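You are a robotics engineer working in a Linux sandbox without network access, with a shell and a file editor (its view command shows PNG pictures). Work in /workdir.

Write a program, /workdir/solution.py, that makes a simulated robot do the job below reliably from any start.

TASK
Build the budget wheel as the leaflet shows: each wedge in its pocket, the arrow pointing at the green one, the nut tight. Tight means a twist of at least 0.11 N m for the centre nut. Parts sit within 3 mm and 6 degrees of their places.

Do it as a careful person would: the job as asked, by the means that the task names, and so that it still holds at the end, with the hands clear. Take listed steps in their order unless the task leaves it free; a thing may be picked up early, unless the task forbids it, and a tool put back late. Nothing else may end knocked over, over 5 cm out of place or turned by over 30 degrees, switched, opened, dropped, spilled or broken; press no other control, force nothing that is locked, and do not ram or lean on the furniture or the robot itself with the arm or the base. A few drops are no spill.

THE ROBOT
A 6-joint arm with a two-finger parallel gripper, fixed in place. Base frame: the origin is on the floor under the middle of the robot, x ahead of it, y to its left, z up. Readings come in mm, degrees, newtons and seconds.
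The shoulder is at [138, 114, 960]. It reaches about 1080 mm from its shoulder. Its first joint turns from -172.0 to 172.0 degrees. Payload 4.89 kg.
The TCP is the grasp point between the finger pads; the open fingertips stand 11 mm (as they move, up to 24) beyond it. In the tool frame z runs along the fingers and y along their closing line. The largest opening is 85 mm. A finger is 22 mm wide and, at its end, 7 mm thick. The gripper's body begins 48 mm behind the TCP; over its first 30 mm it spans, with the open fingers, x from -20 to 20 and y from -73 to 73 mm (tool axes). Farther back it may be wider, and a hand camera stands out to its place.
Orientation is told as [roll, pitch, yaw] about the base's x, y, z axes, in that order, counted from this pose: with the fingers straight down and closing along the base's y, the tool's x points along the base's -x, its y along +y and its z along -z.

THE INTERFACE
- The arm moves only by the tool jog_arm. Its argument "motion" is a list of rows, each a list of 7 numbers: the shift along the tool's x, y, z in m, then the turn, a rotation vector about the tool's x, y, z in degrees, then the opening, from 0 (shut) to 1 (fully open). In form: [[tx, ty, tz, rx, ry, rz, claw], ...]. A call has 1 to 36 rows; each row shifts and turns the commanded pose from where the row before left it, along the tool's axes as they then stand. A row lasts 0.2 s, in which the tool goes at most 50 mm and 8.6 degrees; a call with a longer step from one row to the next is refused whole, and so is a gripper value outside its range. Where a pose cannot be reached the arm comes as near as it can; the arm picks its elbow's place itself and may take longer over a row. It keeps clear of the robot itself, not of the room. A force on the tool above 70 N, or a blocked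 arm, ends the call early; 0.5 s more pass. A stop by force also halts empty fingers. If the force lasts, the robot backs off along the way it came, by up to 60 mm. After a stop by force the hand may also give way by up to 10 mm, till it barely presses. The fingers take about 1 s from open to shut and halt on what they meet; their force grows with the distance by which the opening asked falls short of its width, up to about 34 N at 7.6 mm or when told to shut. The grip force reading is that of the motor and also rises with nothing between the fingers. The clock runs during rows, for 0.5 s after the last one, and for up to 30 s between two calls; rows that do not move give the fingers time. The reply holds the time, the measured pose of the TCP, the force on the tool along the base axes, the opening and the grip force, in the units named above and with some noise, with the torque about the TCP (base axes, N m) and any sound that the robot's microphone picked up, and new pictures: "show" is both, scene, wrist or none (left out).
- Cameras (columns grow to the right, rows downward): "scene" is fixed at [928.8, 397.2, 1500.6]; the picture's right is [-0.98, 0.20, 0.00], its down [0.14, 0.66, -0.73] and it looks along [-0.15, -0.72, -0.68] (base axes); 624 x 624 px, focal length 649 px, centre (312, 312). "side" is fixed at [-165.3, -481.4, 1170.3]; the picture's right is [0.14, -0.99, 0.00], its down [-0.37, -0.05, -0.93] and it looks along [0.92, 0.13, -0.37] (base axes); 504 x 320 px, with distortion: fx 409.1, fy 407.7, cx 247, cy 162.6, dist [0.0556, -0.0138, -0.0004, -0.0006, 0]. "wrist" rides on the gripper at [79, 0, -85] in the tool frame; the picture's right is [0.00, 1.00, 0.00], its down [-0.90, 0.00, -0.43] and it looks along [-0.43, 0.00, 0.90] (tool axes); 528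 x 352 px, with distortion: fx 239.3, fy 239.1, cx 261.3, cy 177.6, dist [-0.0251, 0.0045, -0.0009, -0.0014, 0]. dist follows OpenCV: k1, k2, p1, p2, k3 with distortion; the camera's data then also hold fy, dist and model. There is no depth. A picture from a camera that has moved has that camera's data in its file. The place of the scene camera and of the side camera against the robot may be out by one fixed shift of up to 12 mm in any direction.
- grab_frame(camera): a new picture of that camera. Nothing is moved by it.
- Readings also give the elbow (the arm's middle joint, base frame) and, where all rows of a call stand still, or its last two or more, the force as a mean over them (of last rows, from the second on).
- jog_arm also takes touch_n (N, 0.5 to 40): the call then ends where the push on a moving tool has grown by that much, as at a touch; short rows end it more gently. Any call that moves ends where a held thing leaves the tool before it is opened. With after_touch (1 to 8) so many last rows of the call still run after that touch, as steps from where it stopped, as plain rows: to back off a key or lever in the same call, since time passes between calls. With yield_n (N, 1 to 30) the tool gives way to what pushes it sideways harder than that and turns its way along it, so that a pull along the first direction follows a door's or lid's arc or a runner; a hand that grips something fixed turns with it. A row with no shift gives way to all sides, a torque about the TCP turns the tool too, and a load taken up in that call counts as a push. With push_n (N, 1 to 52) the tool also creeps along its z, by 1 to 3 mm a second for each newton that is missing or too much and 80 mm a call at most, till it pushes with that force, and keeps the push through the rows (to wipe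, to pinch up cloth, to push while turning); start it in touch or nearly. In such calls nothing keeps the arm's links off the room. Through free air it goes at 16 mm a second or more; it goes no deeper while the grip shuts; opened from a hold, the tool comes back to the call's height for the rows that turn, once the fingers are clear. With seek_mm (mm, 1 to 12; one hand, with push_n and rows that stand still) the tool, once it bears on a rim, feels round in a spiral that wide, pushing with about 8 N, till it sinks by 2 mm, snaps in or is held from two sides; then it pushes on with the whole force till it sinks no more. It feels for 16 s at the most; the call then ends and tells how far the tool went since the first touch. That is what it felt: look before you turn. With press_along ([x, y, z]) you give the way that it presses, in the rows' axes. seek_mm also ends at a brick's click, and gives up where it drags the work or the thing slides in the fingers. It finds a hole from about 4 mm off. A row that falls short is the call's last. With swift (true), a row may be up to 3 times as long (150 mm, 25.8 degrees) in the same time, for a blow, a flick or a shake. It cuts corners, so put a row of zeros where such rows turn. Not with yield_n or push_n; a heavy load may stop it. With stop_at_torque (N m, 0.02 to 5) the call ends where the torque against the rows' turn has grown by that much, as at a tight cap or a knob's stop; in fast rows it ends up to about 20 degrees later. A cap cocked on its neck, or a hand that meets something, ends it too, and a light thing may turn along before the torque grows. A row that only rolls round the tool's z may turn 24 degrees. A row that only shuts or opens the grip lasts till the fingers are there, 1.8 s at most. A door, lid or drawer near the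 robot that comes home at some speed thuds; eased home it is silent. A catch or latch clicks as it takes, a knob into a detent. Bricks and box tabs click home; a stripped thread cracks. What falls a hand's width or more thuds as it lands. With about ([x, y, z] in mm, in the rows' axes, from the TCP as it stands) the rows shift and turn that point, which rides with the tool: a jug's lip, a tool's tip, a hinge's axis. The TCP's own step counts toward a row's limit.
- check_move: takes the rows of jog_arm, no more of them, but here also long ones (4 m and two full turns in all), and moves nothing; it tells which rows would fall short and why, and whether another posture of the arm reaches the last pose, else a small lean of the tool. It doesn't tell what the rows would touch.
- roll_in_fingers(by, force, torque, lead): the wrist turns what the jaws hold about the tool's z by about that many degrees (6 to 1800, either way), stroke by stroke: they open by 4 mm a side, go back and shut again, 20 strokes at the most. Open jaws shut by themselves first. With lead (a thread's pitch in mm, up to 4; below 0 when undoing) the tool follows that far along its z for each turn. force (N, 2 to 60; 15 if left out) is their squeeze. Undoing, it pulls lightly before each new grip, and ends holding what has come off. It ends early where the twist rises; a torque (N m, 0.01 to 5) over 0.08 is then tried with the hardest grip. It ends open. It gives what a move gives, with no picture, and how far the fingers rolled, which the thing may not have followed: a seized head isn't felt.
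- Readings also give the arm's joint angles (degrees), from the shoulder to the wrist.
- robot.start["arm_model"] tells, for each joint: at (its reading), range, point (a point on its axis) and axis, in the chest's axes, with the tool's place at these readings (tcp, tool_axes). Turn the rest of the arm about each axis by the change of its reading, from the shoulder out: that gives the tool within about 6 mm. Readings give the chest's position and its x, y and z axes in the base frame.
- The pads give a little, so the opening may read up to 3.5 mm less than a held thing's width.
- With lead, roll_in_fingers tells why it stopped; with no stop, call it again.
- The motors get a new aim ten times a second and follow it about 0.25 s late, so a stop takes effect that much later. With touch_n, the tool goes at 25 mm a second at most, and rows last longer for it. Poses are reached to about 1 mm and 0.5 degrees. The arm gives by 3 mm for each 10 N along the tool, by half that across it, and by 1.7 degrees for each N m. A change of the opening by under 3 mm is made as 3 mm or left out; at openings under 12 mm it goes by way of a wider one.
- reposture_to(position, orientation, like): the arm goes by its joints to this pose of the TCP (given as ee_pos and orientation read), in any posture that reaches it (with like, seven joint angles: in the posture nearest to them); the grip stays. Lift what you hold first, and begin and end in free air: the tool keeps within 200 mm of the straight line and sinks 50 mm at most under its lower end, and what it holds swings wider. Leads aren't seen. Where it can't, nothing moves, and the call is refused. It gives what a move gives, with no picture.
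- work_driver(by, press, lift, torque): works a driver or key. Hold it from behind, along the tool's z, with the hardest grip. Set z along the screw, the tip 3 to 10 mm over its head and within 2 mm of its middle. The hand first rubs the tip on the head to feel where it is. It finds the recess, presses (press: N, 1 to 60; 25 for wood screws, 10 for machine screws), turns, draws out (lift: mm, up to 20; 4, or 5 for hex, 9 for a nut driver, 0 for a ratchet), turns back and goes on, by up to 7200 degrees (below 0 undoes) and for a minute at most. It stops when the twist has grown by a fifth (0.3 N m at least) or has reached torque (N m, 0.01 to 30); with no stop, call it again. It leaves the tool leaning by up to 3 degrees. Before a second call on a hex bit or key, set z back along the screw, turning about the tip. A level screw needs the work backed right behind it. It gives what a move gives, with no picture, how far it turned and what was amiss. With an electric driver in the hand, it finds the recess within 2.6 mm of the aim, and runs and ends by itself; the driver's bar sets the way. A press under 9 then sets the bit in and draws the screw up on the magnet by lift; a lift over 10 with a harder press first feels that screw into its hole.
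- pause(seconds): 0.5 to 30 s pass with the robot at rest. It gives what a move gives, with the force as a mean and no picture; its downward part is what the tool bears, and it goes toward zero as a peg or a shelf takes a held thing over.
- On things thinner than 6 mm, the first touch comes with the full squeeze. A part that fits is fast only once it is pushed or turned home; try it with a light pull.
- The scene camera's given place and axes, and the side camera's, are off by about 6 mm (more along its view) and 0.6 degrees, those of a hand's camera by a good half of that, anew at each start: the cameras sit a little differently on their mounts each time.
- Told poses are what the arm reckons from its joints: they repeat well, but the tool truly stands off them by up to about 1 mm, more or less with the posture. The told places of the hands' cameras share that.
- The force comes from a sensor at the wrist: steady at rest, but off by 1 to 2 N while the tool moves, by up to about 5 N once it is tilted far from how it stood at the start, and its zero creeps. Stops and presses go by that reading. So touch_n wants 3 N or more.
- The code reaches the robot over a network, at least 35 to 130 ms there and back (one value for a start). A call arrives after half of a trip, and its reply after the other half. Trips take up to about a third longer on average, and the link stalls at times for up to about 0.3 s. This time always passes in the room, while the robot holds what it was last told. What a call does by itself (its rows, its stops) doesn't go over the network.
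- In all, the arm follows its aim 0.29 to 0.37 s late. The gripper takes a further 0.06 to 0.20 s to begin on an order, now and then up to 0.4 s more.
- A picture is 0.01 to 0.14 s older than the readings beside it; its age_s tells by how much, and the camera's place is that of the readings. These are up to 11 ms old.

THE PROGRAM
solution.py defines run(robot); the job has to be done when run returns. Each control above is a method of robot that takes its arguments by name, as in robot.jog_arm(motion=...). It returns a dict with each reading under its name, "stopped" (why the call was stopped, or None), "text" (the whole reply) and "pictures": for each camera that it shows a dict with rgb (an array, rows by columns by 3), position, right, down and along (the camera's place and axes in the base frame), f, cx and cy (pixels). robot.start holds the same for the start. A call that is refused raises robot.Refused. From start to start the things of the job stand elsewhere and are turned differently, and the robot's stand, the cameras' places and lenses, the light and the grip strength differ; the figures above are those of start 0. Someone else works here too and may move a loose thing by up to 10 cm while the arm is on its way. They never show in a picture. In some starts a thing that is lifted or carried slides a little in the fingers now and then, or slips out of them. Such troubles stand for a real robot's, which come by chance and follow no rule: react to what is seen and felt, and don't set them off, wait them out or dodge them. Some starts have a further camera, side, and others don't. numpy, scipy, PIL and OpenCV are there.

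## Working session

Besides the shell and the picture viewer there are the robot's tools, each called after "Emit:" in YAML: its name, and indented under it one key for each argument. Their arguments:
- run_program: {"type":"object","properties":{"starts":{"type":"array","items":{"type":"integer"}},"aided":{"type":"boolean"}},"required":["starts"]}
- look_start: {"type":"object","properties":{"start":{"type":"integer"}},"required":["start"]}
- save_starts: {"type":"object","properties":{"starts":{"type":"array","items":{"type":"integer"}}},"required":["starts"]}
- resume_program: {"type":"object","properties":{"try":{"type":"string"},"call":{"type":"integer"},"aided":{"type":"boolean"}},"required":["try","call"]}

Start 0 reads:
time: 0.0
ee_pos: [500.9, -138.1, 995.8]
orientation: [-0.1, 0.0, 0.0]
ft_force: [0.0, 0.0, 0.0]
torque: [0.0, 0.0, 0.0]
grip_width: 85.0
grip_force: 0.0
joint angles: [-34.3, -2.9, 0.0, 114.9, 112.0, 90.0, -34.3]
elbow: [46.0, 18.0, 1384.2]
chest position: [0.0, -0.0, 960.0]
chest axes: [[1.0, 0.0004, 0.0], [-0.0004, 1.0, 0.0], [0.0, 0.0, 1.0]]
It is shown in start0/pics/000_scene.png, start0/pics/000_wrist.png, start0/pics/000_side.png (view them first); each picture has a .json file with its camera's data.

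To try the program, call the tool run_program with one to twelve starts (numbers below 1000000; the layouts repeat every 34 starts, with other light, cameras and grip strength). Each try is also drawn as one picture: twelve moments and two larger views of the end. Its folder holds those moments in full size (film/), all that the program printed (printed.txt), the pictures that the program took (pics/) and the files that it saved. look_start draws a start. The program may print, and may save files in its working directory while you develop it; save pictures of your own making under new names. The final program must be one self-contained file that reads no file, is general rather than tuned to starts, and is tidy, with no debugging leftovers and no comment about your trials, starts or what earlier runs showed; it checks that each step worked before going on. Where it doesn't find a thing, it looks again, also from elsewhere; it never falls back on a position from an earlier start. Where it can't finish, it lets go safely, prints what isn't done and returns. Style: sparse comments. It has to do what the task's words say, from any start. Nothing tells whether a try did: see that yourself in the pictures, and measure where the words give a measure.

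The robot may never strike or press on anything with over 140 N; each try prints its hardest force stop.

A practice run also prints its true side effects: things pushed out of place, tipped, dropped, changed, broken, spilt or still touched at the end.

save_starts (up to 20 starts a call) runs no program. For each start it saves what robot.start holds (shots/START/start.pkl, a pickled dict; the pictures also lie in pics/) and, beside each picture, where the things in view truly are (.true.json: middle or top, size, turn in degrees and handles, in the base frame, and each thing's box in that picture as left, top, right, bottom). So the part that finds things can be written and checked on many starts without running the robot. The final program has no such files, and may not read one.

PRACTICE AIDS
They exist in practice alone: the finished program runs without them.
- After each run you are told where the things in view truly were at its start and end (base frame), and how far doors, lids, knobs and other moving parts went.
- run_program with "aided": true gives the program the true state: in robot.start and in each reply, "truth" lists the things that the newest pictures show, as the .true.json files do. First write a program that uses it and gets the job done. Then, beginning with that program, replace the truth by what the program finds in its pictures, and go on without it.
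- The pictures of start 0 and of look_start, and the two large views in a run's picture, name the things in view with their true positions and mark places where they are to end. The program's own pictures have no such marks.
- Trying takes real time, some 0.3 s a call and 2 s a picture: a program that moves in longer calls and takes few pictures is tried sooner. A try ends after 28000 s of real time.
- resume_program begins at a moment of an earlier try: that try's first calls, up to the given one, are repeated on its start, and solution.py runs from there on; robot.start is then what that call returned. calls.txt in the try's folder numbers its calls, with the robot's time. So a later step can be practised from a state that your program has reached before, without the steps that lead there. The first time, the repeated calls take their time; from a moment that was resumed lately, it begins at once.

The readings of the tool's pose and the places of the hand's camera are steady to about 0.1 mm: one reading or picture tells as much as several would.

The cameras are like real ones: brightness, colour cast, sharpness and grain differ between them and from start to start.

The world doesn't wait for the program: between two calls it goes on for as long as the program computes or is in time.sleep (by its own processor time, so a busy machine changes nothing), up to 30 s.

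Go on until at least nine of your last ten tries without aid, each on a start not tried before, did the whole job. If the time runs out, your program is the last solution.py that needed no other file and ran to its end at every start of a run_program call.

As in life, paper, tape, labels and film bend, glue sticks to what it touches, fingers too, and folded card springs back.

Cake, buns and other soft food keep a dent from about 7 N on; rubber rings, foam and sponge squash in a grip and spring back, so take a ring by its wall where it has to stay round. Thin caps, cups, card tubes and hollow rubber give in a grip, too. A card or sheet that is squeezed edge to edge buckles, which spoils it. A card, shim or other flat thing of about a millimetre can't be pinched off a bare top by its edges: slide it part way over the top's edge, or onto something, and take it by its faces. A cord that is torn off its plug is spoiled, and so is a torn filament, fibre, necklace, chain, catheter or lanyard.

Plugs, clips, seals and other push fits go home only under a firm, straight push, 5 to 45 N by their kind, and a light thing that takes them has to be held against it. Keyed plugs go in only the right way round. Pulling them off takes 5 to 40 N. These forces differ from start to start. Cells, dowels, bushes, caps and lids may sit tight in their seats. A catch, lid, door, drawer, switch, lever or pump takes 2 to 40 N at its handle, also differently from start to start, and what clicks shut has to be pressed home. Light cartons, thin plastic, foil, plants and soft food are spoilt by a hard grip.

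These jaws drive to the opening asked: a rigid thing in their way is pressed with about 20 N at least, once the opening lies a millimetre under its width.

```bash
cd /workdir; ls -laR . | head -50; cat start0/pics/*.json; nproc; python3 -c "import cv2,scipy,numpy;print(cv2.__version__,scipy.__version__,numpy.__version__)"
```

```text
.:
total 16
drwxr-xr-x  4 agent agent 4096 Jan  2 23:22 .
drwxr-xr-x 22 root  root  4096 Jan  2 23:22 ..
drwxr-xr-x  2 agent agent 4096 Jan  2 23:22 pics
drwxr-xr-x  3 agent agent 4096 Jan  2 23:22 start0

./pics:
total 8
drwxr-xr-x 2 agent agent 4096 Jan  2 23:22 .
drwxr-xr-x 4 agent agent 4096 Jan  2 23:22 ..

./start0:
total 12
drwxr-xr-x 3 agent agent 4096 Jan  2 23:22 .
drwxr-xr-x 4 agent agent 4096 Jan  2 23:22 ..
drwxr-xr-x 2 agent agent 4096 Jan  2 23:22 pics

./start0/pics:
total 1188
drwxr-xr-x 2 agent agent   4096 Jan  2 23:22 .
drwxr-xr-x 3 agent agent   4096 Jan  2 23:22 ..
-rw-r--r-- 1 agent agent    196 Jan  1  1970 000_scene.json
-rw-r--r-- 1 agent agent 676030 Jan  1  1970 000_scene.png
-rw-r--r-- 1 agent agent    274 Jan  1  1970 000_side.json
-rw-r--r-- 1 agent agent 246033 Jan  1  1970 000_side.png
-rw-r--r-- 1 agent agent    274 Jan  1  1970 000_wrist.json
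-rw-r--r-- 1 agent agent 266175 Jan  1  1970 000_wrist.png
{"position": [928.8, 397.2, 1500.6], "right": [-0.9794, 0.2021, 0.0], "down": [0.1372, 0.6647, -0.7344], "along": [-0.1484, -0.7192, -0.6787], "f": 649.2, "cx": 312.0, "cy": 312.0, "age_s": 0.102}{"position": [-165.3, -481.4, 1170.3], "right": [0.137, -0.9906, 0.0], "down": [-0.369, -0.051, -0.928], "along": [0.9193, 0.1271, -0.3725], "f": 409.1, "cx": 247.0, "cy": 162.6, "fy": 407.7, "dist": [0.0556, -0.0138, -0.0004, -0.0006, 0], "model": "radial", "age_s": 0.064}{"position": [422.9, -138.5, 1081.3], "right": [-0.0007, 1.0, -0.0015], "down": [0.9023, 0.0012, 0.431], "along": [0.431, -0.0011, -0.9023], "f": 239.3, "cx": 261.3, "cy": 177.6, "fy": 239.1, "dist": [-0.0251, 0.0045, -0.0009, -0.0014, 0], "model": "radial", "age_s": 0.045}2
4.12.0 1.16.1 2.3.5
```

View /workdir/start0/pics/000_scene.png

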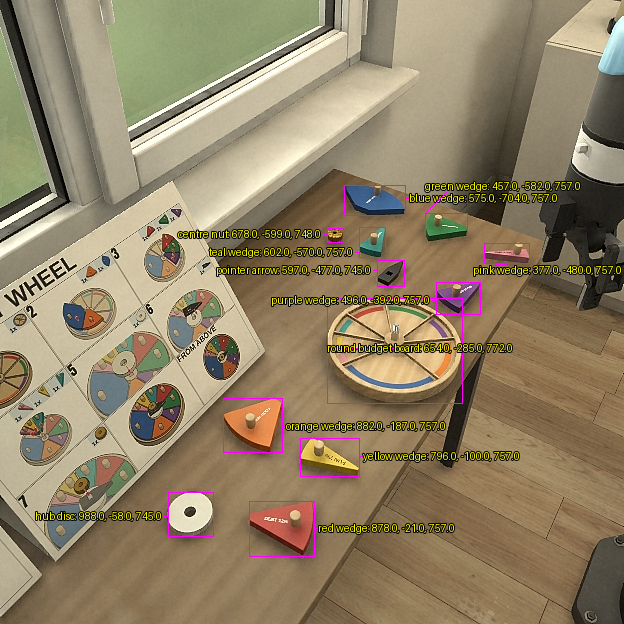

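View /workdir/start0/pics/000_wrist.png

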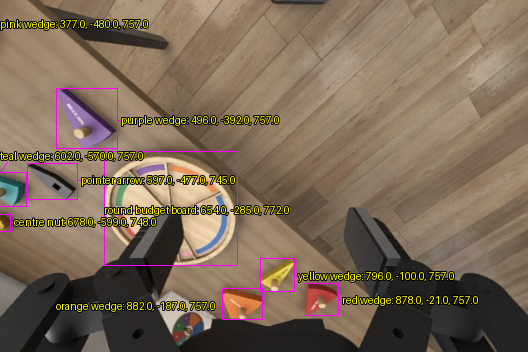

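View /workdir/start0/pics/000_side.png

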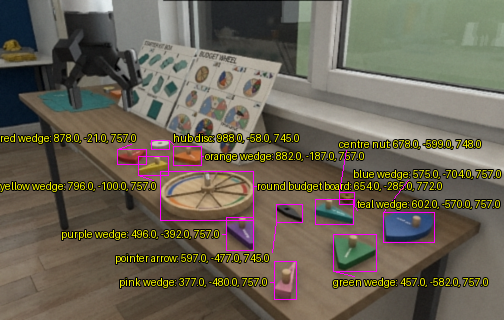

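Emit:
save_starts:
  starts: [0,1,2,3,4,5,6,7,8,9,10,11,12,13,14,15,16,17,18,19]

```text
shots/0: start.pkl, pics/000_scene.true.json, pics/000_wrist.true.json, pics/000_side.true.json
shots/1: start.pkl, pics/000_scene.true.json, pics/000_wrist.true.json, pics/000_side.true.json
shots/2: start.pkl, pics/000_scene.true.json, pics/000_wrist.true.json, pics/000_side.true.json
shots/3: start.pkl, pics/000_scene.true.json, pics/000_wrist.true.json, pics/000_side.true.json
shots/4: start.pkl, pics/000_scene.true.json, pics/000_wrist.true.json, pics/000_side.true.json
shots/5: start.pkl, pics/000_scene.true.json, pics/000_wrist.true.json, pics/000_side.true.json
shots/6: start.pkl, pics/000_scene.true.json, pics/000_wrist.true.json, pics/000_side.true.json
shots/7: start.pkl, pics/000_scene.true.json, pics/000_wrist.true.json, pics/000_side.true.json
shots/8: start.pkl, pics/000_scene.true.json, pics/000_wrist.true.json, pics/000_side.true.json
shots/9: start.pkl, pics/000_scene.true.json, pics/000_wrist.true.json, pics/000_side.true.json
shots/10: start.pkl, pics/000_scene.true.json, pics/000_wrist.true.json, pics/000_side.true.json
shots/11: start.pkl, pics/000_scene.true.json, pics/000_wrist.true.json, pics/000_side.true.json
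shots/12: start.pkl, pics/000_scene.true.json, pics/000_wrist.true.json, pics/000_side.true.json
shots/13: start.pkl, pics/000_scene.true.json, pics/000_wrist.true.json, pics/000_side.true.json
shots/14: start.pkl, pics/000_scene.true.json, pics/000_wrist.true.json, pics/000_side.true.json
shots/15: start.pkl, pics/000_scene.true.json, pics/000_wrist.true.json, pics/000_side.true.json
shots/16: start.pkl, pics/000_scene.true.json, pics/000_wrist.true.json, pics/000_side.true.json
shots/17: start.pkl, pics/000_scene.true.json, pics/000_wrist.true.json, pics/000_side.true.json
shots/18: start.pkl, pics/000_scene.true.json, pics/000_wrist.true.json, pics/000_side.true.json
shots/19: start.pkl, pics/000_scene.true.json, pics/000_wrist.true.json, pics/000_side.true.json
```

```bash
cd /workdir; ls -R shots | head -30; cat shots/0/pics/*scene*.true.json; python3 -c "
import pickle
d=pickle.load(open('shots/0/start.pkl','rb'))
for k,v in d.items():
    if k!='pictures': print(k,':',v)
    else:
        for c,p in v.items(): print(c,{a:(b if a!='rgb' else b.shape) for a,b in p.items()})
"
```

```text
shots:
0
1
10
11
12
13
14
15
16
17
18
19
2
3
4
5
6
7
8
9

shots/0:
pics
start.pkl

shots/0/pics:
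000_scene.json
000_scene.png
000_scene.true.json
{"time_s": 0.0, "things": [{"name": "round budget board", "centre": [654.0, -285.0, 772.0], "size": [210.0, 210.0, 64.0], "yaw": -123.0, "tilt": 0, "foot_top_z": [740.0, 804.0], "box": [327, 298, 462, 403]}, {"name": "blue wedge", "centre": [575.0, -704.0, 757.0], "size": [80.0, 146.0, 34.0], "yaw": -137.0, "tilt": 0, "foot_top_z": [740.0, 774.0], "box": [344, 185, 405, 215]}, {"name": "orange wedge", "centre": [882.0, -187.0, 757.0], "size": [80.0, 90.0, 34.0], "yaw": 40.0, "tilt": 0, "foot_top_z": [740.0, 774.0], "box": [223, 398, 282, 452]}, {"name": "purple wedge", "centre": [496.0, -392.0, 757.0], "size": [80.0, 56.0, 34.0], "yaw": 25.0, "tilt": 0, "foot_top_z": [740.0, 774.0], "box": [436, 282, 480, 314]}, {"name": "green wedge", "centre": [457.0, -582.0, 757.0], "size": [80.0, 79.0, 34.0], "yaw": -23.0, "tilt": 0, "foot_top_z": [740.0, 774.0], "box": [425, 213, 467, 241]}, {"name": "red wedge", "centre": [878.0, -21.0, 757.0], "size": [80.0, 68.0, 34.0], "yaw": 160.0, "tilt": 0, "foot_top_z": [740.0, 774.0], "box": [249, 501, 314, 556]}, {"name": "teal wedge", "centre": [602.0, -570.0, 757.0], "size": [80.0, 45.0, 34.0], "yaw": 54.0, "tilt": 0, "foot_top_z": [740.0, 774.0], "box": [359, 227, 385, 257]}, {"name": "yellow wedge", "centre": [796.0, -100.0, 757.0], "size": [80.0, 39.0, 34.0], "yaw": -37.0, "tilt": 0, "foot_top_z": [740.0, 774.0], "box": [300, 438, 359, 476]}, {"name": "pink wedge", "centre": [377.0, -480.0, 757.0], "size": [80.0, 27.0, 34.0], "yaw": 167.0, "tilt": 0, "foot_top_z": [740.0, 774.0], "box": [484, 243, 529, 263]}, {"name": "hub disc", "centre": [988.0, -58.0, 745.0], "size": [56.0, 56.0, 10.0], "yaw": 53.0, "tilt": 0, "foot_top_z": [740.0, 750.0], "box": [168, 492, 213, 536]}, {"name": "pointer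 arrow", "centre": [597.0, -477.0, 745.0], "size": [72.0, 24.0, 10.0], "yaw": -138.0, "tilt": 0, "foot_top_z": [740.0, 750.0], "box": [377, 260, 404, 286]}, {"name": "centre nut", "centre": [678.0, -599.0, 748.0], "size": [30.0, 30.0, 16.0], "yaw": -38.0, "tilt": 0, "foot_top_z": [740.0, 756.0], "box": [327, 228, 343, 242]}]}stopped : None
text : time: 0.0
ee_pos: [500.9, -138.1, 995.8]
orientation: [-0.1, 0.0, 0.0]
ft_force: [0.0, 0.0, 0.0]
torque: [0.0, 0.0, 0.0]
grip_width: 85.0
grip_force: 0.0
joint angles: [-34.3, -2.9, 0.0, 114.9, 112.0, 90.0, -34.3]
elbow: [46.0, 18.0, 1384.2]
chest position: [0.0, -0.0, 960.0]
chest axes: [[1.0, 0.0004, 0.0], [-0.0004, 1.0, 0.0], [0.0, 0.0, 1.0]]
time : 0.0
ee_pos : [500.9, -138.1, 995.8]
orientation : [-0.1, 0.0, 0.0]
ft_force : [0.0, 0.0, 0.0]
torque : [0.0, 0.0, 0.0]
grip_width : 85.0
grip_force : 0.0
joint angles : [-34.3, -2.9, 0.0, 114.9, 112.0, 90.0, -34.3]
elbow : [46.0, 18.0, 1384.2]
chest position : [0.0, -0.0, 960.0]
chest axes : [[1.0, 0.0004, 0.0], [-0.0004, 1.0, 0.0], [0.0, 0.0, 1.0]]
scene {'position': array([ 928.8,  397.2, 1500.6]), 'right': array([-0.9794,  0.2021,  0.    ]), 'down': array([ 0.1372,  0.6647, -0.7344]), 'along': array([-0.1484, -0.7192, -0.6787]), 'f': 649.2, 'cx': 312.0, 'cy': 312.0, 'age_s': 0.102, 'rgb': (624, 624, 3)}
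wrist {'position': array([ 422.9, -138.5, 1081.3]), 'right': array([-7.0e-04,  1.0e+00, -1.5e-03]), 'down': array([0.9023, 0.0012, 0.431 ]), 'along': array([ 0.431 , -0.0011, -0.9023]), 'f': 239.3, 'cx': 261.3, 'cy': 177.6, 'fy': 239.1, 'dist': array([-0.0251,  0.0045, -0.0009, -0.0014,  0.    ]), 'model': 'radial', 'age_s': 0.045, 'rgb': (352, 528, 3)}
side {'position': array([-165.3, -481.4, 1170.3]), 'right': array([ 0.137 , -0.9906,  0.    ]), 'down': array([-0.369, -0.051, -0.928]), 'along': array([ 0.9193,  0.1271, -0.3725]), 'f': 409.1, 'cx': 247.0, 'cy': 162.6, 'fy': 407.7, 'dist': array([ 0.0556, -0.0138, -0.0004, -0.0006,  0.    ]), 'model': 'radial', 'age_s': 0.064, 'rgb': (320, 504, 3)}
arm_model : {'at': [-34.27, -2.9, 0.0, 114.88, 112.05, 90.03, -34.29], 'range': [[-170.0, 170.0], [-95.0, 112.0], [0.0, 0.0], [2.0, 164.0], [-66.0, 273.0], [-170.0, 170.0], [-175.0, 175.0]], 'point': [[60.0, 0.0, 0.0], [137.7, 114.0, 0.0], [137.7, 114.0, 0.0], [46.2, 17.9, 424.5], [346.6, -186.8, 277.7], [418.1, -81.9, 277.7], [500.8, -138.3, 177.9]], 'axis': [[0.0, 0.0, 1.0], [0.5631, 0.8264, 0.0], [0.0, 0.0, 0.0], [0.5631, 0.8264, 0.0], [-0.5631, -0.8264, 0.0], [-0.8264, 0.5631, -0.0011], [0.0006, -0.0011, -1.0]], 'slides': [False, False, False, False, False, False, False], 'tcp': [500.9, -138.4, 35.8], 'tool_axes': [[-1.0, -0.0003, -0.0006], [-0.0003, 1.0, -0.0011], [0.0006, -0.0011, -1.0]]}
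```

Emit:
save_starts:
  starts: [20,21,22,23,24,25,26,27,28,29,30,31,32,33]

```text
shots/20: start.pkl, pics/000_scene.true.json, pics/000_wrist.true.json, pics/000_side.true.json
shots/21: start.pkl, pics/000_scene.true.json, pics/000_wrist.true.json, pics/000_side.true.json
shots/22: start.pkl, pics/000_scene.true.json, pics/000_wrist.true.json, pics/000_side.true.json
shots/23: start.pkl, pics/000_scene.true.json, pics/000_wrist.true.json, pics/000_side.true.json
shots/24: start.pkl, pics/000_scene.true.json, pics/000_wrist.true.json, pics/000_side.true.json
shots/25: start.pkl, pics/000_scene.true.json, pics/000_wrist.true.json, pics/000_side.true.json
shots/26: start.pkl, pics/000_scene.true.json, pics/000_wrist.true.json, pics/000_side.true.json
shots/27: start.pkl, pics/000_scene.true.json, pics/000_wrist.true.json, pics/000_side.true.json
shots/28: start.pkl, pics/000_scene.true.json, pics/000_wrist.true.json, pics/000_side.true.json
shots/29: start.pkl, pics/000_scene.true.json, pics/000_wrist.true.json, pics/000_side.true.json
shots/30: start.pkl, pics/000_scene.true.json, pics/000_wrist.true.json, pics/000_side.true.json
shots/31: start.pkl, pics/000_scene.true.json, pics/000_wrist.true.json, pics/000_side.true.json
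shots/32: start.pkl, pics/000_scene.true.json, pics/000_wrist.true.json, pics/000_side.true.json
shots/33: start.pkl, pics/000_scene.true.json, pics/000_wrist.true.json, pics/000_side.true.json
```

```bash
cd /workdir; mkdir -p v; python3 -c "
import pickle,cv2,numpy as np
ims=[pickle.load(open(f'shots/{i}/start.pkl','rb'))['pictures']['scene']['rgb'] for i in range(20)]
print([i.shape for i in ims])
ims=[cv2.resize(i,(624,624)) for i in ims]
for k in range(3):
  m=np.vstack([np.hstack(ims[k*6+j*3:k*6+j*3+3]) for j in range(2)])
  cv2.imwrite(f'v/m{k}.png',m[...,::-1])
cv2.imwrite('v/leaf.png',cv2.resize(ims[0][170:570,0:300,::-1],None,fx=3.5,fy=3.5,interpolation=cv2.INTER_CUBIC))
"
```

```text
[(624, 624, 3), (624, 624, 3), (624, 624, 3), (624, 624, 3), (624, 624, 3), (624, 624, 3), (624, 624, 3), (624, 624, 3), (624, 624, 3), (624, 624, 3), (624, 624, 3), (624, 624, 3), (624, 624, 3), (624, 624, 3), (624, 624, 3), (624, 624, 3), (624, 624, 3), (624, 624, 3), (624, 624, 3), (624, 624, 3)]
```

View /workdir/v/m0.png

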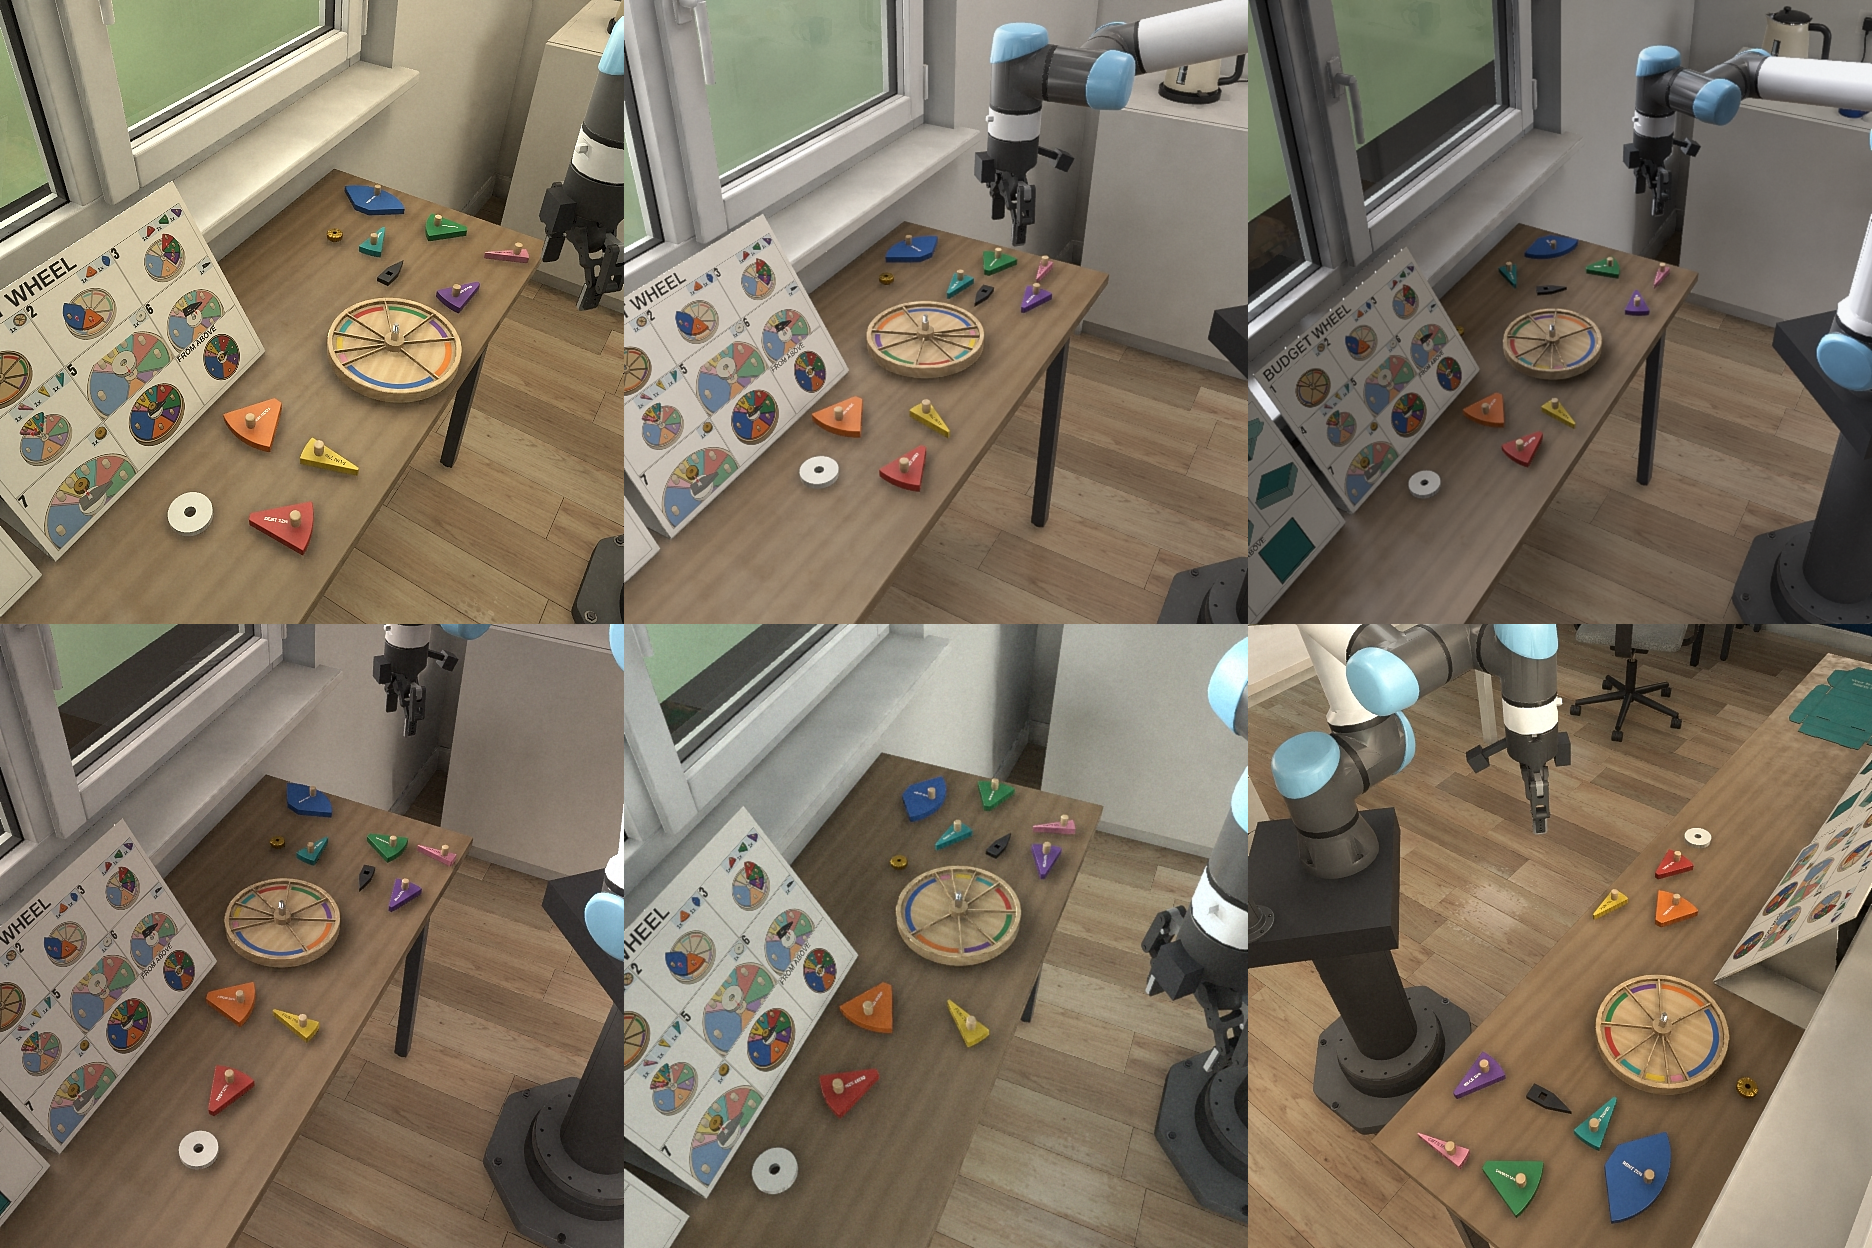

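View /workdir/v/leaf.png

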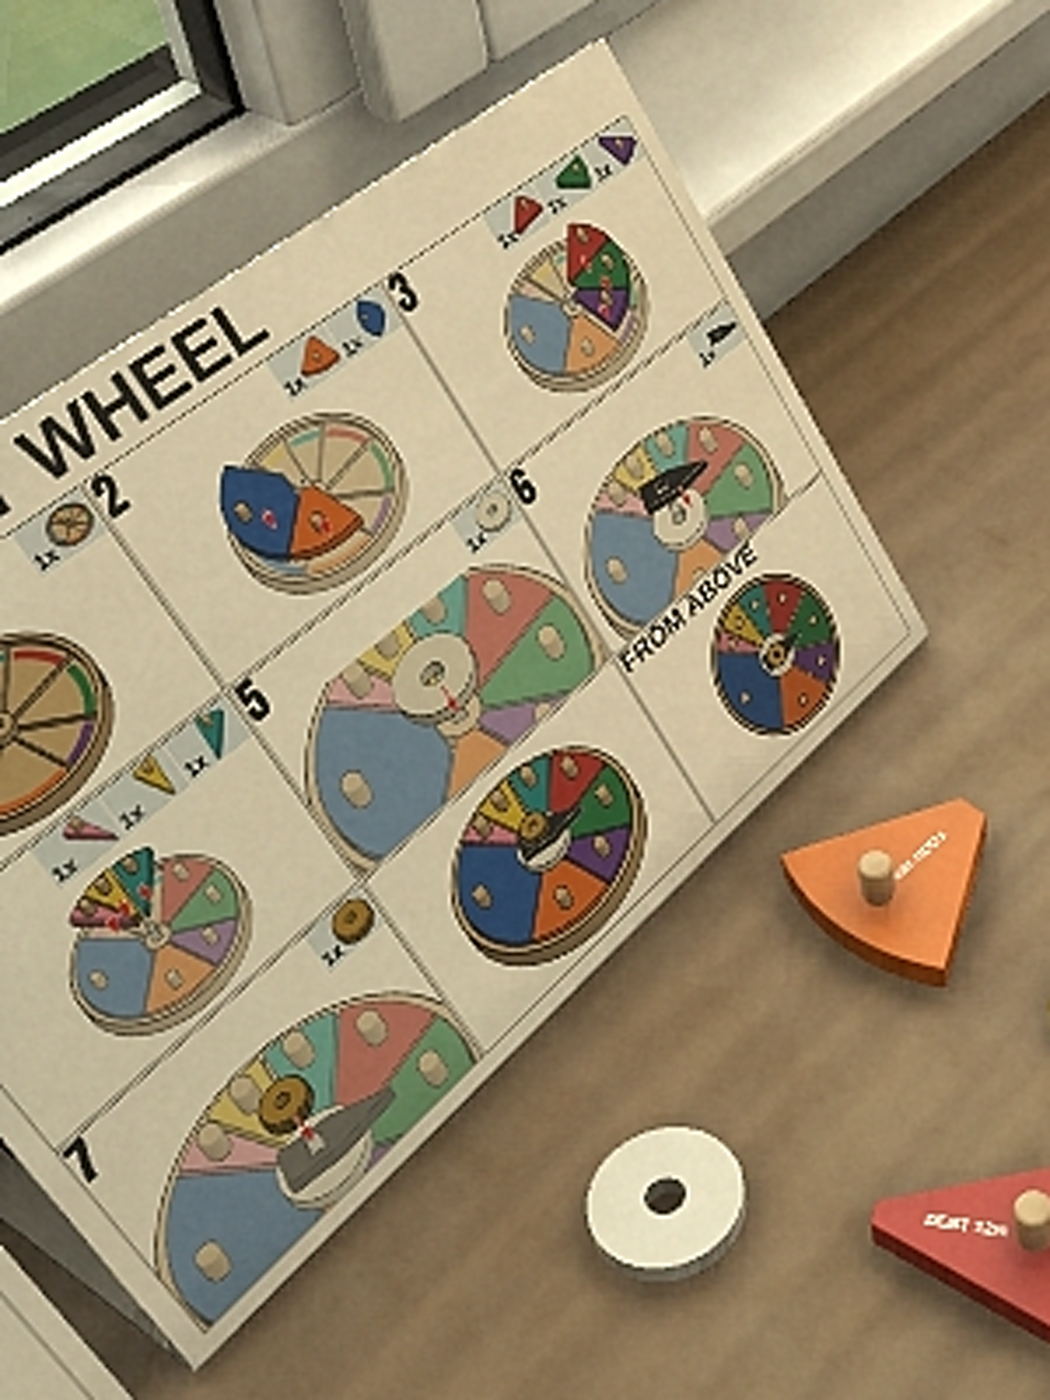

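```bash
cd /workdir; python3 -c "
import pickle,json,glob,numpy as np
for i in range(34):
  T={}
  for f in glob.glob(f'shots/{i}/pics/*.true.json'):
    for t in json.load(open(f))['things']: T.setdefault(t['name'],[t,[]])[1].append(f.split('_')[-1][:2])
  d=pickle.load(open(f'shots/{i}/start.pkl','rb'))
  print(i,d['ee_pos'],d['orientation'][2],list(d['pictures'])[2:],d['pictures']['scene']['position'].round().astype(int),d['chest position'][2], 'z',T['round budget board'][0]['foot_top_z'])
  print('   ',' '.join('%s(%d,%d,%d)%s'%(n.split()[0][:3],*t['centre'][:2],t['yaw'],'' if 'sc' in c else '!') for n,(t,c) in sorted(T.items())))
  S={n:tuple(t['size']) for n,(t,c) in T.items()}
  if i==0:S0=S
  elif any(S0.get(n)!=S[n] for n in S):print(S)
"
```

```text
0 [500.9, -138.1, 995.8] 0.0 ['side'] [ 929  397 1501] 960.0 z [740.0, 804.0]
    blu(575,-704,-137) cen(678,-599,-38) gre(457,-582,-23) hub(988,-58,53) ora(882,-187,40) pin(377,-480,167) poi(597,-477,-138) pur(496,-392,25) red(878,-21,160) rou(654,-285,-123) tea(602,-570,54) yel(796,-100,-37)
1 [562.6, -239.6, 1012.2] 0.1 ['side'] [ 984  790 1580] 960.1 z [740.0, 804.0]
    blu(603,-668,-65) cen(689,-562,-48) gre(456,-564,-133) hub(907,-59,-157) ora(846,-172,47) pin(373,-505,-128) poi(522,-454,48) pur(434,-410,-137) red(776,-33,46) rou(670,-334,39) tea(560,-498,-133) yel(716,-120,-69)
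2 [414.4, -354.3, 1067.1] -0.1 ['side'] [1033  995 1930] 960.0 z [740.0, 804.0]
    blu(508,-714,96) cen(803,-453,101) gre(417,-586,171) hub(950,-53,-139) ora(791,-202,49) pin(302,-509,-131) poi(558,-544,171) pur(390,-434,70) red(750,-85,31) rou(617,-349,-51) tea(635,-620,-91) yel(664,-143,-67)
3 [361.4, -495.5, 1013.2] 0.1 ['side'] [ 903  691 1788] 960.0 z [740.0, 804.0]
    blu(494,-653,-156) cen(594,-532,6) gre(386,-464,126) hub(889,98,-44) ora(782,-156,150) pin(300,-404,132) poi(461,-379,53) pur(415,-309,-140) red(832,16,-133) rou(648,-306,-139) tea(525,-491,37) yel(694,-81,130)
4 [630.4, 117.7, 1048.9] 0.0 ['side'] [ 982  349 1589] 960.0 z [740.0, 804.0]
    blu(598,-664,133) cen(711,-500,118) gre(468,-614,-131) hub(1054,-28,-63) ora(853,-220,42) pin(401,-480,161) poi(514,-479,-148) pur(462,-403,-124) red(927,-103,7) rou(662,-340,131) tea(594,-532,-156) yel(740,-143,102)
5 [433.4, -191.8, 997.2] -0.1 ['side'] [ 349 -964 1590] 959.8 z [740.0, 804.0]
    blu(493,-689,-45) cen(687,-596,-42) gre(321,-668,-35) hub(796,-22,-138) ora(676,-222,42) pin(231,-608,-36) poi(394,-565,-39) pur(286,-511,34) red(711,-102,32) rou(586,-480,138) tea(461,-607,-135) yel(562,-188,36)
6 [252.5, -384.6, 1039.2] 0.0 ['side'] [ 766  687 1535] 960.0 z [740.0, 804.0]
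    blu(496,-864,83) cen(671,-689,-174) gre(393,-740,-129) hub(727,-211,-49) ora(739,-370,-119) pin(293,-652,-62) poi(475,-629,0) pur(362,-583,-5) red(879,-195,33) rou(618,-522,-131) tea(575,-753,133) yel(609,-299,-109)
7 [392.0, -376.7, 989.5] 0.1 ['side'] [ 829  582 1833] 959.9 z [740.0, 804.0]
    blu(505,-706,-162) cen(645,-555,139) gre(346,-553,-111) hub(844,-140,42) ora(789,-221,45) pin(276,-484,-144) poi(458,-500,-172) pur(400,-407,-73) red(771,-39,-130) rou(644,-358,-134) tea(540,-543,-146) yel(675,-139,-90)
8 [413.3, -424.6, 1035.7] 0.0 ['side'] [ 653  464 1397] 959.8 z [740.0, 804.0]
    blu(464,-728,153) cen(698,-492,12) gre(281,-621,49) hub(721,-134,93) ora(647,-255,48) pin(170,-532,-147) poi(344,-502,114) pur(255,-448,-70) red(778,-35,-61) rou(528,-403,-143) tea(434,-581,-111) yel(569,-183,-9)
9 [315.6, -345.9, 1035.3] 0.1 ['side'] [ 678  407 1575] 960.1 z [740.0, 804.0]
    blu(549,-617,-151) cen(702,-419,-127) gre(374,-552,138) hub(686,-7,-156) ora(741,-200,46) pin(250,-471,171) poi(470,-489,151) pur(337,-414,-171) red(832,12,-34) rou(573,-322,134) tea(605,-504,-142) yel(689,-121,-122)
10 [540.6, 147.5, 993.0] 0.1 ['side'] [ 919  743 1723] 960.3 z [740.0, 804.0]
    blu(541,-631,-134) cen(598,-458,71) gre(429,-547,-135) hub(899,-77,-163) ora(808,-149,45) pin(364,-434,31) poi(512,-477,-161) pur(469,-370,-22) red(816,11,35) rou(673,-319,-137) tea(634,-552,147) yel(636,-97,-113)
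11 [362.6, -502.2, 1047.6] 0.0 ['side'] [ 874  633 1801] 959.9 z [740.0, 804.0]
    blu(555,-621,45) cen(706,-492,-26) gre(384,-570,86) hub(897,-36,152) ora(736,-194,42) pin(235,-479,54) poi(465,-463,35) pur(374,-371,160) red(747,-10,78) rou(552,-317,-135) tea(585,-502,-140) yel(619,-114,-175)
12 [332.2, -390.7, 990.7] 0.1 ['side'] [ 732  536 1899] 960.0 z [740.0, 804.0]
    blu(446,-711,-142) cen(567,-604,-110) gre(350,-618,-135) hub(891,-13,-29) ora(780,-133,-9) pin(266,-528,-86) poi(436,-448,-158) pur(342,-399,-57) red(709,-38,45) rou(566,-353,-135) tea(472,-563,-55) yel(619,-171,79)
13 [559.7, 33.5, 1030.7] -0.1 ['side'] [-470 -380 1571] 959.8 z [740.0, 804.0]
    blu(559,-827,-138) cen(684,-741,173) gre(441,-701,38) hub(893,-212,-171) ora(826,-310,137) pin(340,-655,-103) poi(491,-598,-134) pur(370,-520,-127) red(802,-127,125) rou(628,-436,127) tea(586,-671,1) yel(708,-217,-104)
14 [317.1, -311.1, 1085.5] 0.2 ['side'] [ 770  448 1907] 960.2 z [740.0, 804.0]
    blu(583,-702,144) cen(772,-542,-142) gre(397,-647,116) hub(886,-215,-125) ora(762,-246,-105) pin(355,-530,40) poi(472,-532,-131) pur(417,-451,-68) red(808,-113,-179) rou(645,-427,-135) tea(547,-581,9) yel(605,-246,-123)
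15 [456.2, -126.0, 1011.0] 0.0 ['side'] [ 802  343 1609] 960.0 z [740.0, 804.0]
    blu(643,-599,-140) cen(787,-413,118) gre(456,-564,-160) hub(932,-99,-120) ora(768,-147,32) pin(339,-471,19) poi(526,-431,157) pur(458,-359,-145) red(973,22,120) rou(672,-318,-135) tea(571,-503,-139) yel(812,7,-32)
16 [471.3, -112.3, 1074.5] 0.1 ['side'] [1110  623 1629] 960.1 z [740.0, 804.0]
    blu(511,-751,-129) cen(702,-644,-116) gre(410,-636,70) hub(959,-86,72) ora(858,-190,-84) pin(336,-588,41) poi(475,-546,153) pur(410,-434,-153) red(764,-104,119) rou(637,-424,-135) tea(577,-646,169) yel(737,-229,-59)
17 [271.2, -482.5, 985.9] 0.1 ['side'] [ 596  345 1608] 960.1 z [740.0, 804.0]
    blu(467,-717,72) cen(561,-587,-57) gre(347,-582,125) hub(631,-436,-35) ora(706,-210,-108) pin(293,-486,-3) poi(470,-502,-118) pur(352,-371,135) red(808,-97,-165) rou(516,-304,53) tea(650,-564,49) yel(611,-137,33)
18 [428.1, -297.4, 1030.2] 0.0 ['side'] [ 841  413 1417] 960.0 z [740.0, 804.0]
    blu(598,-678,140) cen(705,-584,-163) gre(436,-661,121) hub(897,-184,95) ora(769,-256,-129) pin(339,-536,-158) poi(498,-523,55) pur(424,-459,156) red(837,-87,24) rou(636,-424,-135) tea(538,-603,-140) yel(670,-209,48)
19 [500.0, -247.5, 1046.4] 0.1 ['side'] [ 794  560 1846] 959.9 z [740.0, 804.0]
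    blu(518,-693,-150) cen(665,-473,-6) gre(374,-536,-76) hub(958,-68,-73) ora(764,-169,61) pin(273,-478,-113) poi(506,-464,-141) pur(430,-409,-49) red(847,-22,60) rou(604,-320,-139) tea(569,-535,112) yel(688,-81,-106)
20 [503.2, -289.9, 1028.3] 0.0 ['side'] [ 684  459 1453] 959.9 z [740.0, 804.0]
    blu(485,-724,-134) cen(626,-618,81) gre(396,-611,-139) hub(916,-32,51) ora(777,-181,-50) pin(300,-520,-79) poi(472,-543,-145) pur(391,-435,180) red(711,-82,11) rou(579,-378,-136) tea(530,-598,84) yel(717,-246,-37)
21 [475.4, -198.1, 1034.2] 0.1 ['side'] [1220  983 1980] 959.9 z [740.0, 804.0]
    blu(635,-680,-157) cen(776,-558,-11) gre(518,-565,95) hub(931,-101,178) ora(861,-178,-134) pin(415,-461,-141) poi(562,-447,-129) pur(499,-338,-13) red(1007,51,179) rou(718,-310,-137) tea(667,-523,-104) yel(830,-48,-12)
22 [191.2, -552.3, 1084.8] 0.0 ['side'] [ 784  646 1852] 959.9 z [740.0, 804.0]
    blu(489,-679,-154) cen(704,-467,110) gre(336,-518,-168) hub(814,-43,137) ora(766,-133,-140) pin(212,-460,17) poi(459,-450,-159) pur(369,-368,-169) red(872,99,-140) rou(577,-315,-138) tea(584,-576,-64) yel(672,-61,54)
23 [519.2, 210.6, 989.9] 0.0 ['side'] [ 875  492 1542] 959.9 z [740.0, 804.0]
    blu(596,-664,-141) cen(808,-475,-57) gre(410,-549,110) hub(831,51,56) ora(827,-135,37) pin(385,-433,35) poi(530,-518,18) pur(494,-382,-139) red(888,-27,64) rou(663,-256,-145) tea(728,-426,44) yel(758,-59,53)
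24 [558.5, 45.2, 1071.3] 0.0 ['side'] [   8 -380 1522] 959.9 z [740.0, 804.0]
    blu(671,-573,-15) cen(825,-380,109) gre(473,-441,-103) hub(941,-55,-7) ora(787,-115,55) pin(356,-470,111) poi(559,-374,-171) pur(501,-305,-132) red(857,87,-74) rou(707,-283,-135) tea(599,-466,-141) yel(796,9,117)
25 [499.6, -265.1, 1033.4] 0.0 ['side'] [ 724  793 1698] 960.0 z [740.0, 804.0]
    blu(649,-601,31) cen(691,-507,-128) gre(462,-517,27) hub(997,-10,16) ora(858,-158,44) pin(398,-452,-120) poi(533,-297,-31) pur(453,-338,105) red(949,109,-147) rou(754,-323,134) tea(597,-467,-134) yel(844,-31,37)
26 [538.0, 157.1, 1050.5] 0.1 ['side'] [ 664  465 1980] 959.9 z [740.0, 804.0]
    blu(533,-767,57) cen(676,-595,145) gre(428,-554,-33) hub(942,-60,7) ora(814,-231,91) pin(356,-652,114) poi(511,-469,-144) pur(500,-294,28) red(799,-23,-3) rou(672,-391,-137) tea(585,-583,72) yel(697,-159,52)
27 [390.8, -200.5, 1050.9] -0.1 ['side'] [ 867  227 1672] 960.0 z [740.0, 804.0]
    blu(605,-702,-146) cen(790,-501,53) gre(425,-535,48) hub(999,-66,175) ora(835,-221,154) pin(321,-494,-125) poi(552,-485,-163) pur(482,-392,-143) red(850,-52,-132) rou(715,-371,-133) tea(654,-585,165) yel(751,-119,-26)
28 [223.4, -415.9, 1051.6] 0.2 ['side'] [ 802  855 1630] 959.9 z [740.0, 804.0]
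    blu(599,-639,-1) cen(715,-524,-76) gre(499,-484,-138) hub(984,-33,73) ora(846,-134,37) pin(387,-436,-93) poi(558,-420,157) pur(469,-347,105) red(887,54,92) rou(678,-259,135) tea(627,-469,-123) yel(752,-46,55)
29 [551.2, -194.3, 986.9] 0.1 ['side'] [ 918  554 1429] 960.0 z [740.0, 804.0]
    blu(562,-598,63) cen(802,-355,-60) gre(463,-487,-28) hub(916,-26,68) ora(783,-98,-106) pin(335,-398,161) poi(524,-382,-146) pur(429,-294,40) red(875,111,-79) rou(667,-256,-137) tea(626,-467,149) yel(723,-19,-142)
30 [85.5, -613.0, 1027.8] -0.1 ['side'] [ 724  409 1469] 960.0 z [740.0, 804.0]
    blu(465,-722,107) cen(610,-556,-20) gre(307,-619,-80) hub(777,-34,-35) ora(683,-257,45) pin(234,-517,86) poi(364,-516,72) pur(294,-431,167) red(696,-108,22) rou(505,-401,-138) tea(432,-568,-146) yel(565,-191,-4)
31 [491.3, -33.2, 1013.9] 0.1 ['side'] [-400 -396 1714] 959.9 z [740.0, 804.0]
    blu(470,-662,-149) cen(609,-560,-25) gre(328,-535,-154) hub(631,-107,48) ora(732,-196,49) pin(336,-358,-107) poi(427,-432,-79) pur(434,-307,-133) red(770,-5,74) rou(614,-346,-135) tea(534,-525,-149) yel(566,-170,77)
32 [558.8, 13.6, 1062.9] -0.1 ['side'] [ 727  294 1665] 960.0 z [740.0, 804.0]
    blu(610,-672,-41) cen(833,-414,74) gre(476,-588,-160) hub(954,-124,118) ora(860,-221,45) pin(423,-504,-122) poi(537,-475,22) pur(479,-391,-148) red(872,-12,120) rou(676,-305,-35) tea(705,-546,-112) yel(772,-114,63)
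33 [517.4, -146.1, 1047.4] 0.1 ['side'] [ 965  568 1835] 959.9 z [740.0, 804.0]
    blu(568,-716,-11) cen(824,-505,-45) gre(456,-602,60) hub(1026,-54,-172) ora(888,-151,153) pin(353,-527,158) poi(603,-521,-173) pur(422,-484,142) red(856,-12,1) rou(671,-358,-41) tea(737,-593,37) yel(710,-120,-83)
```

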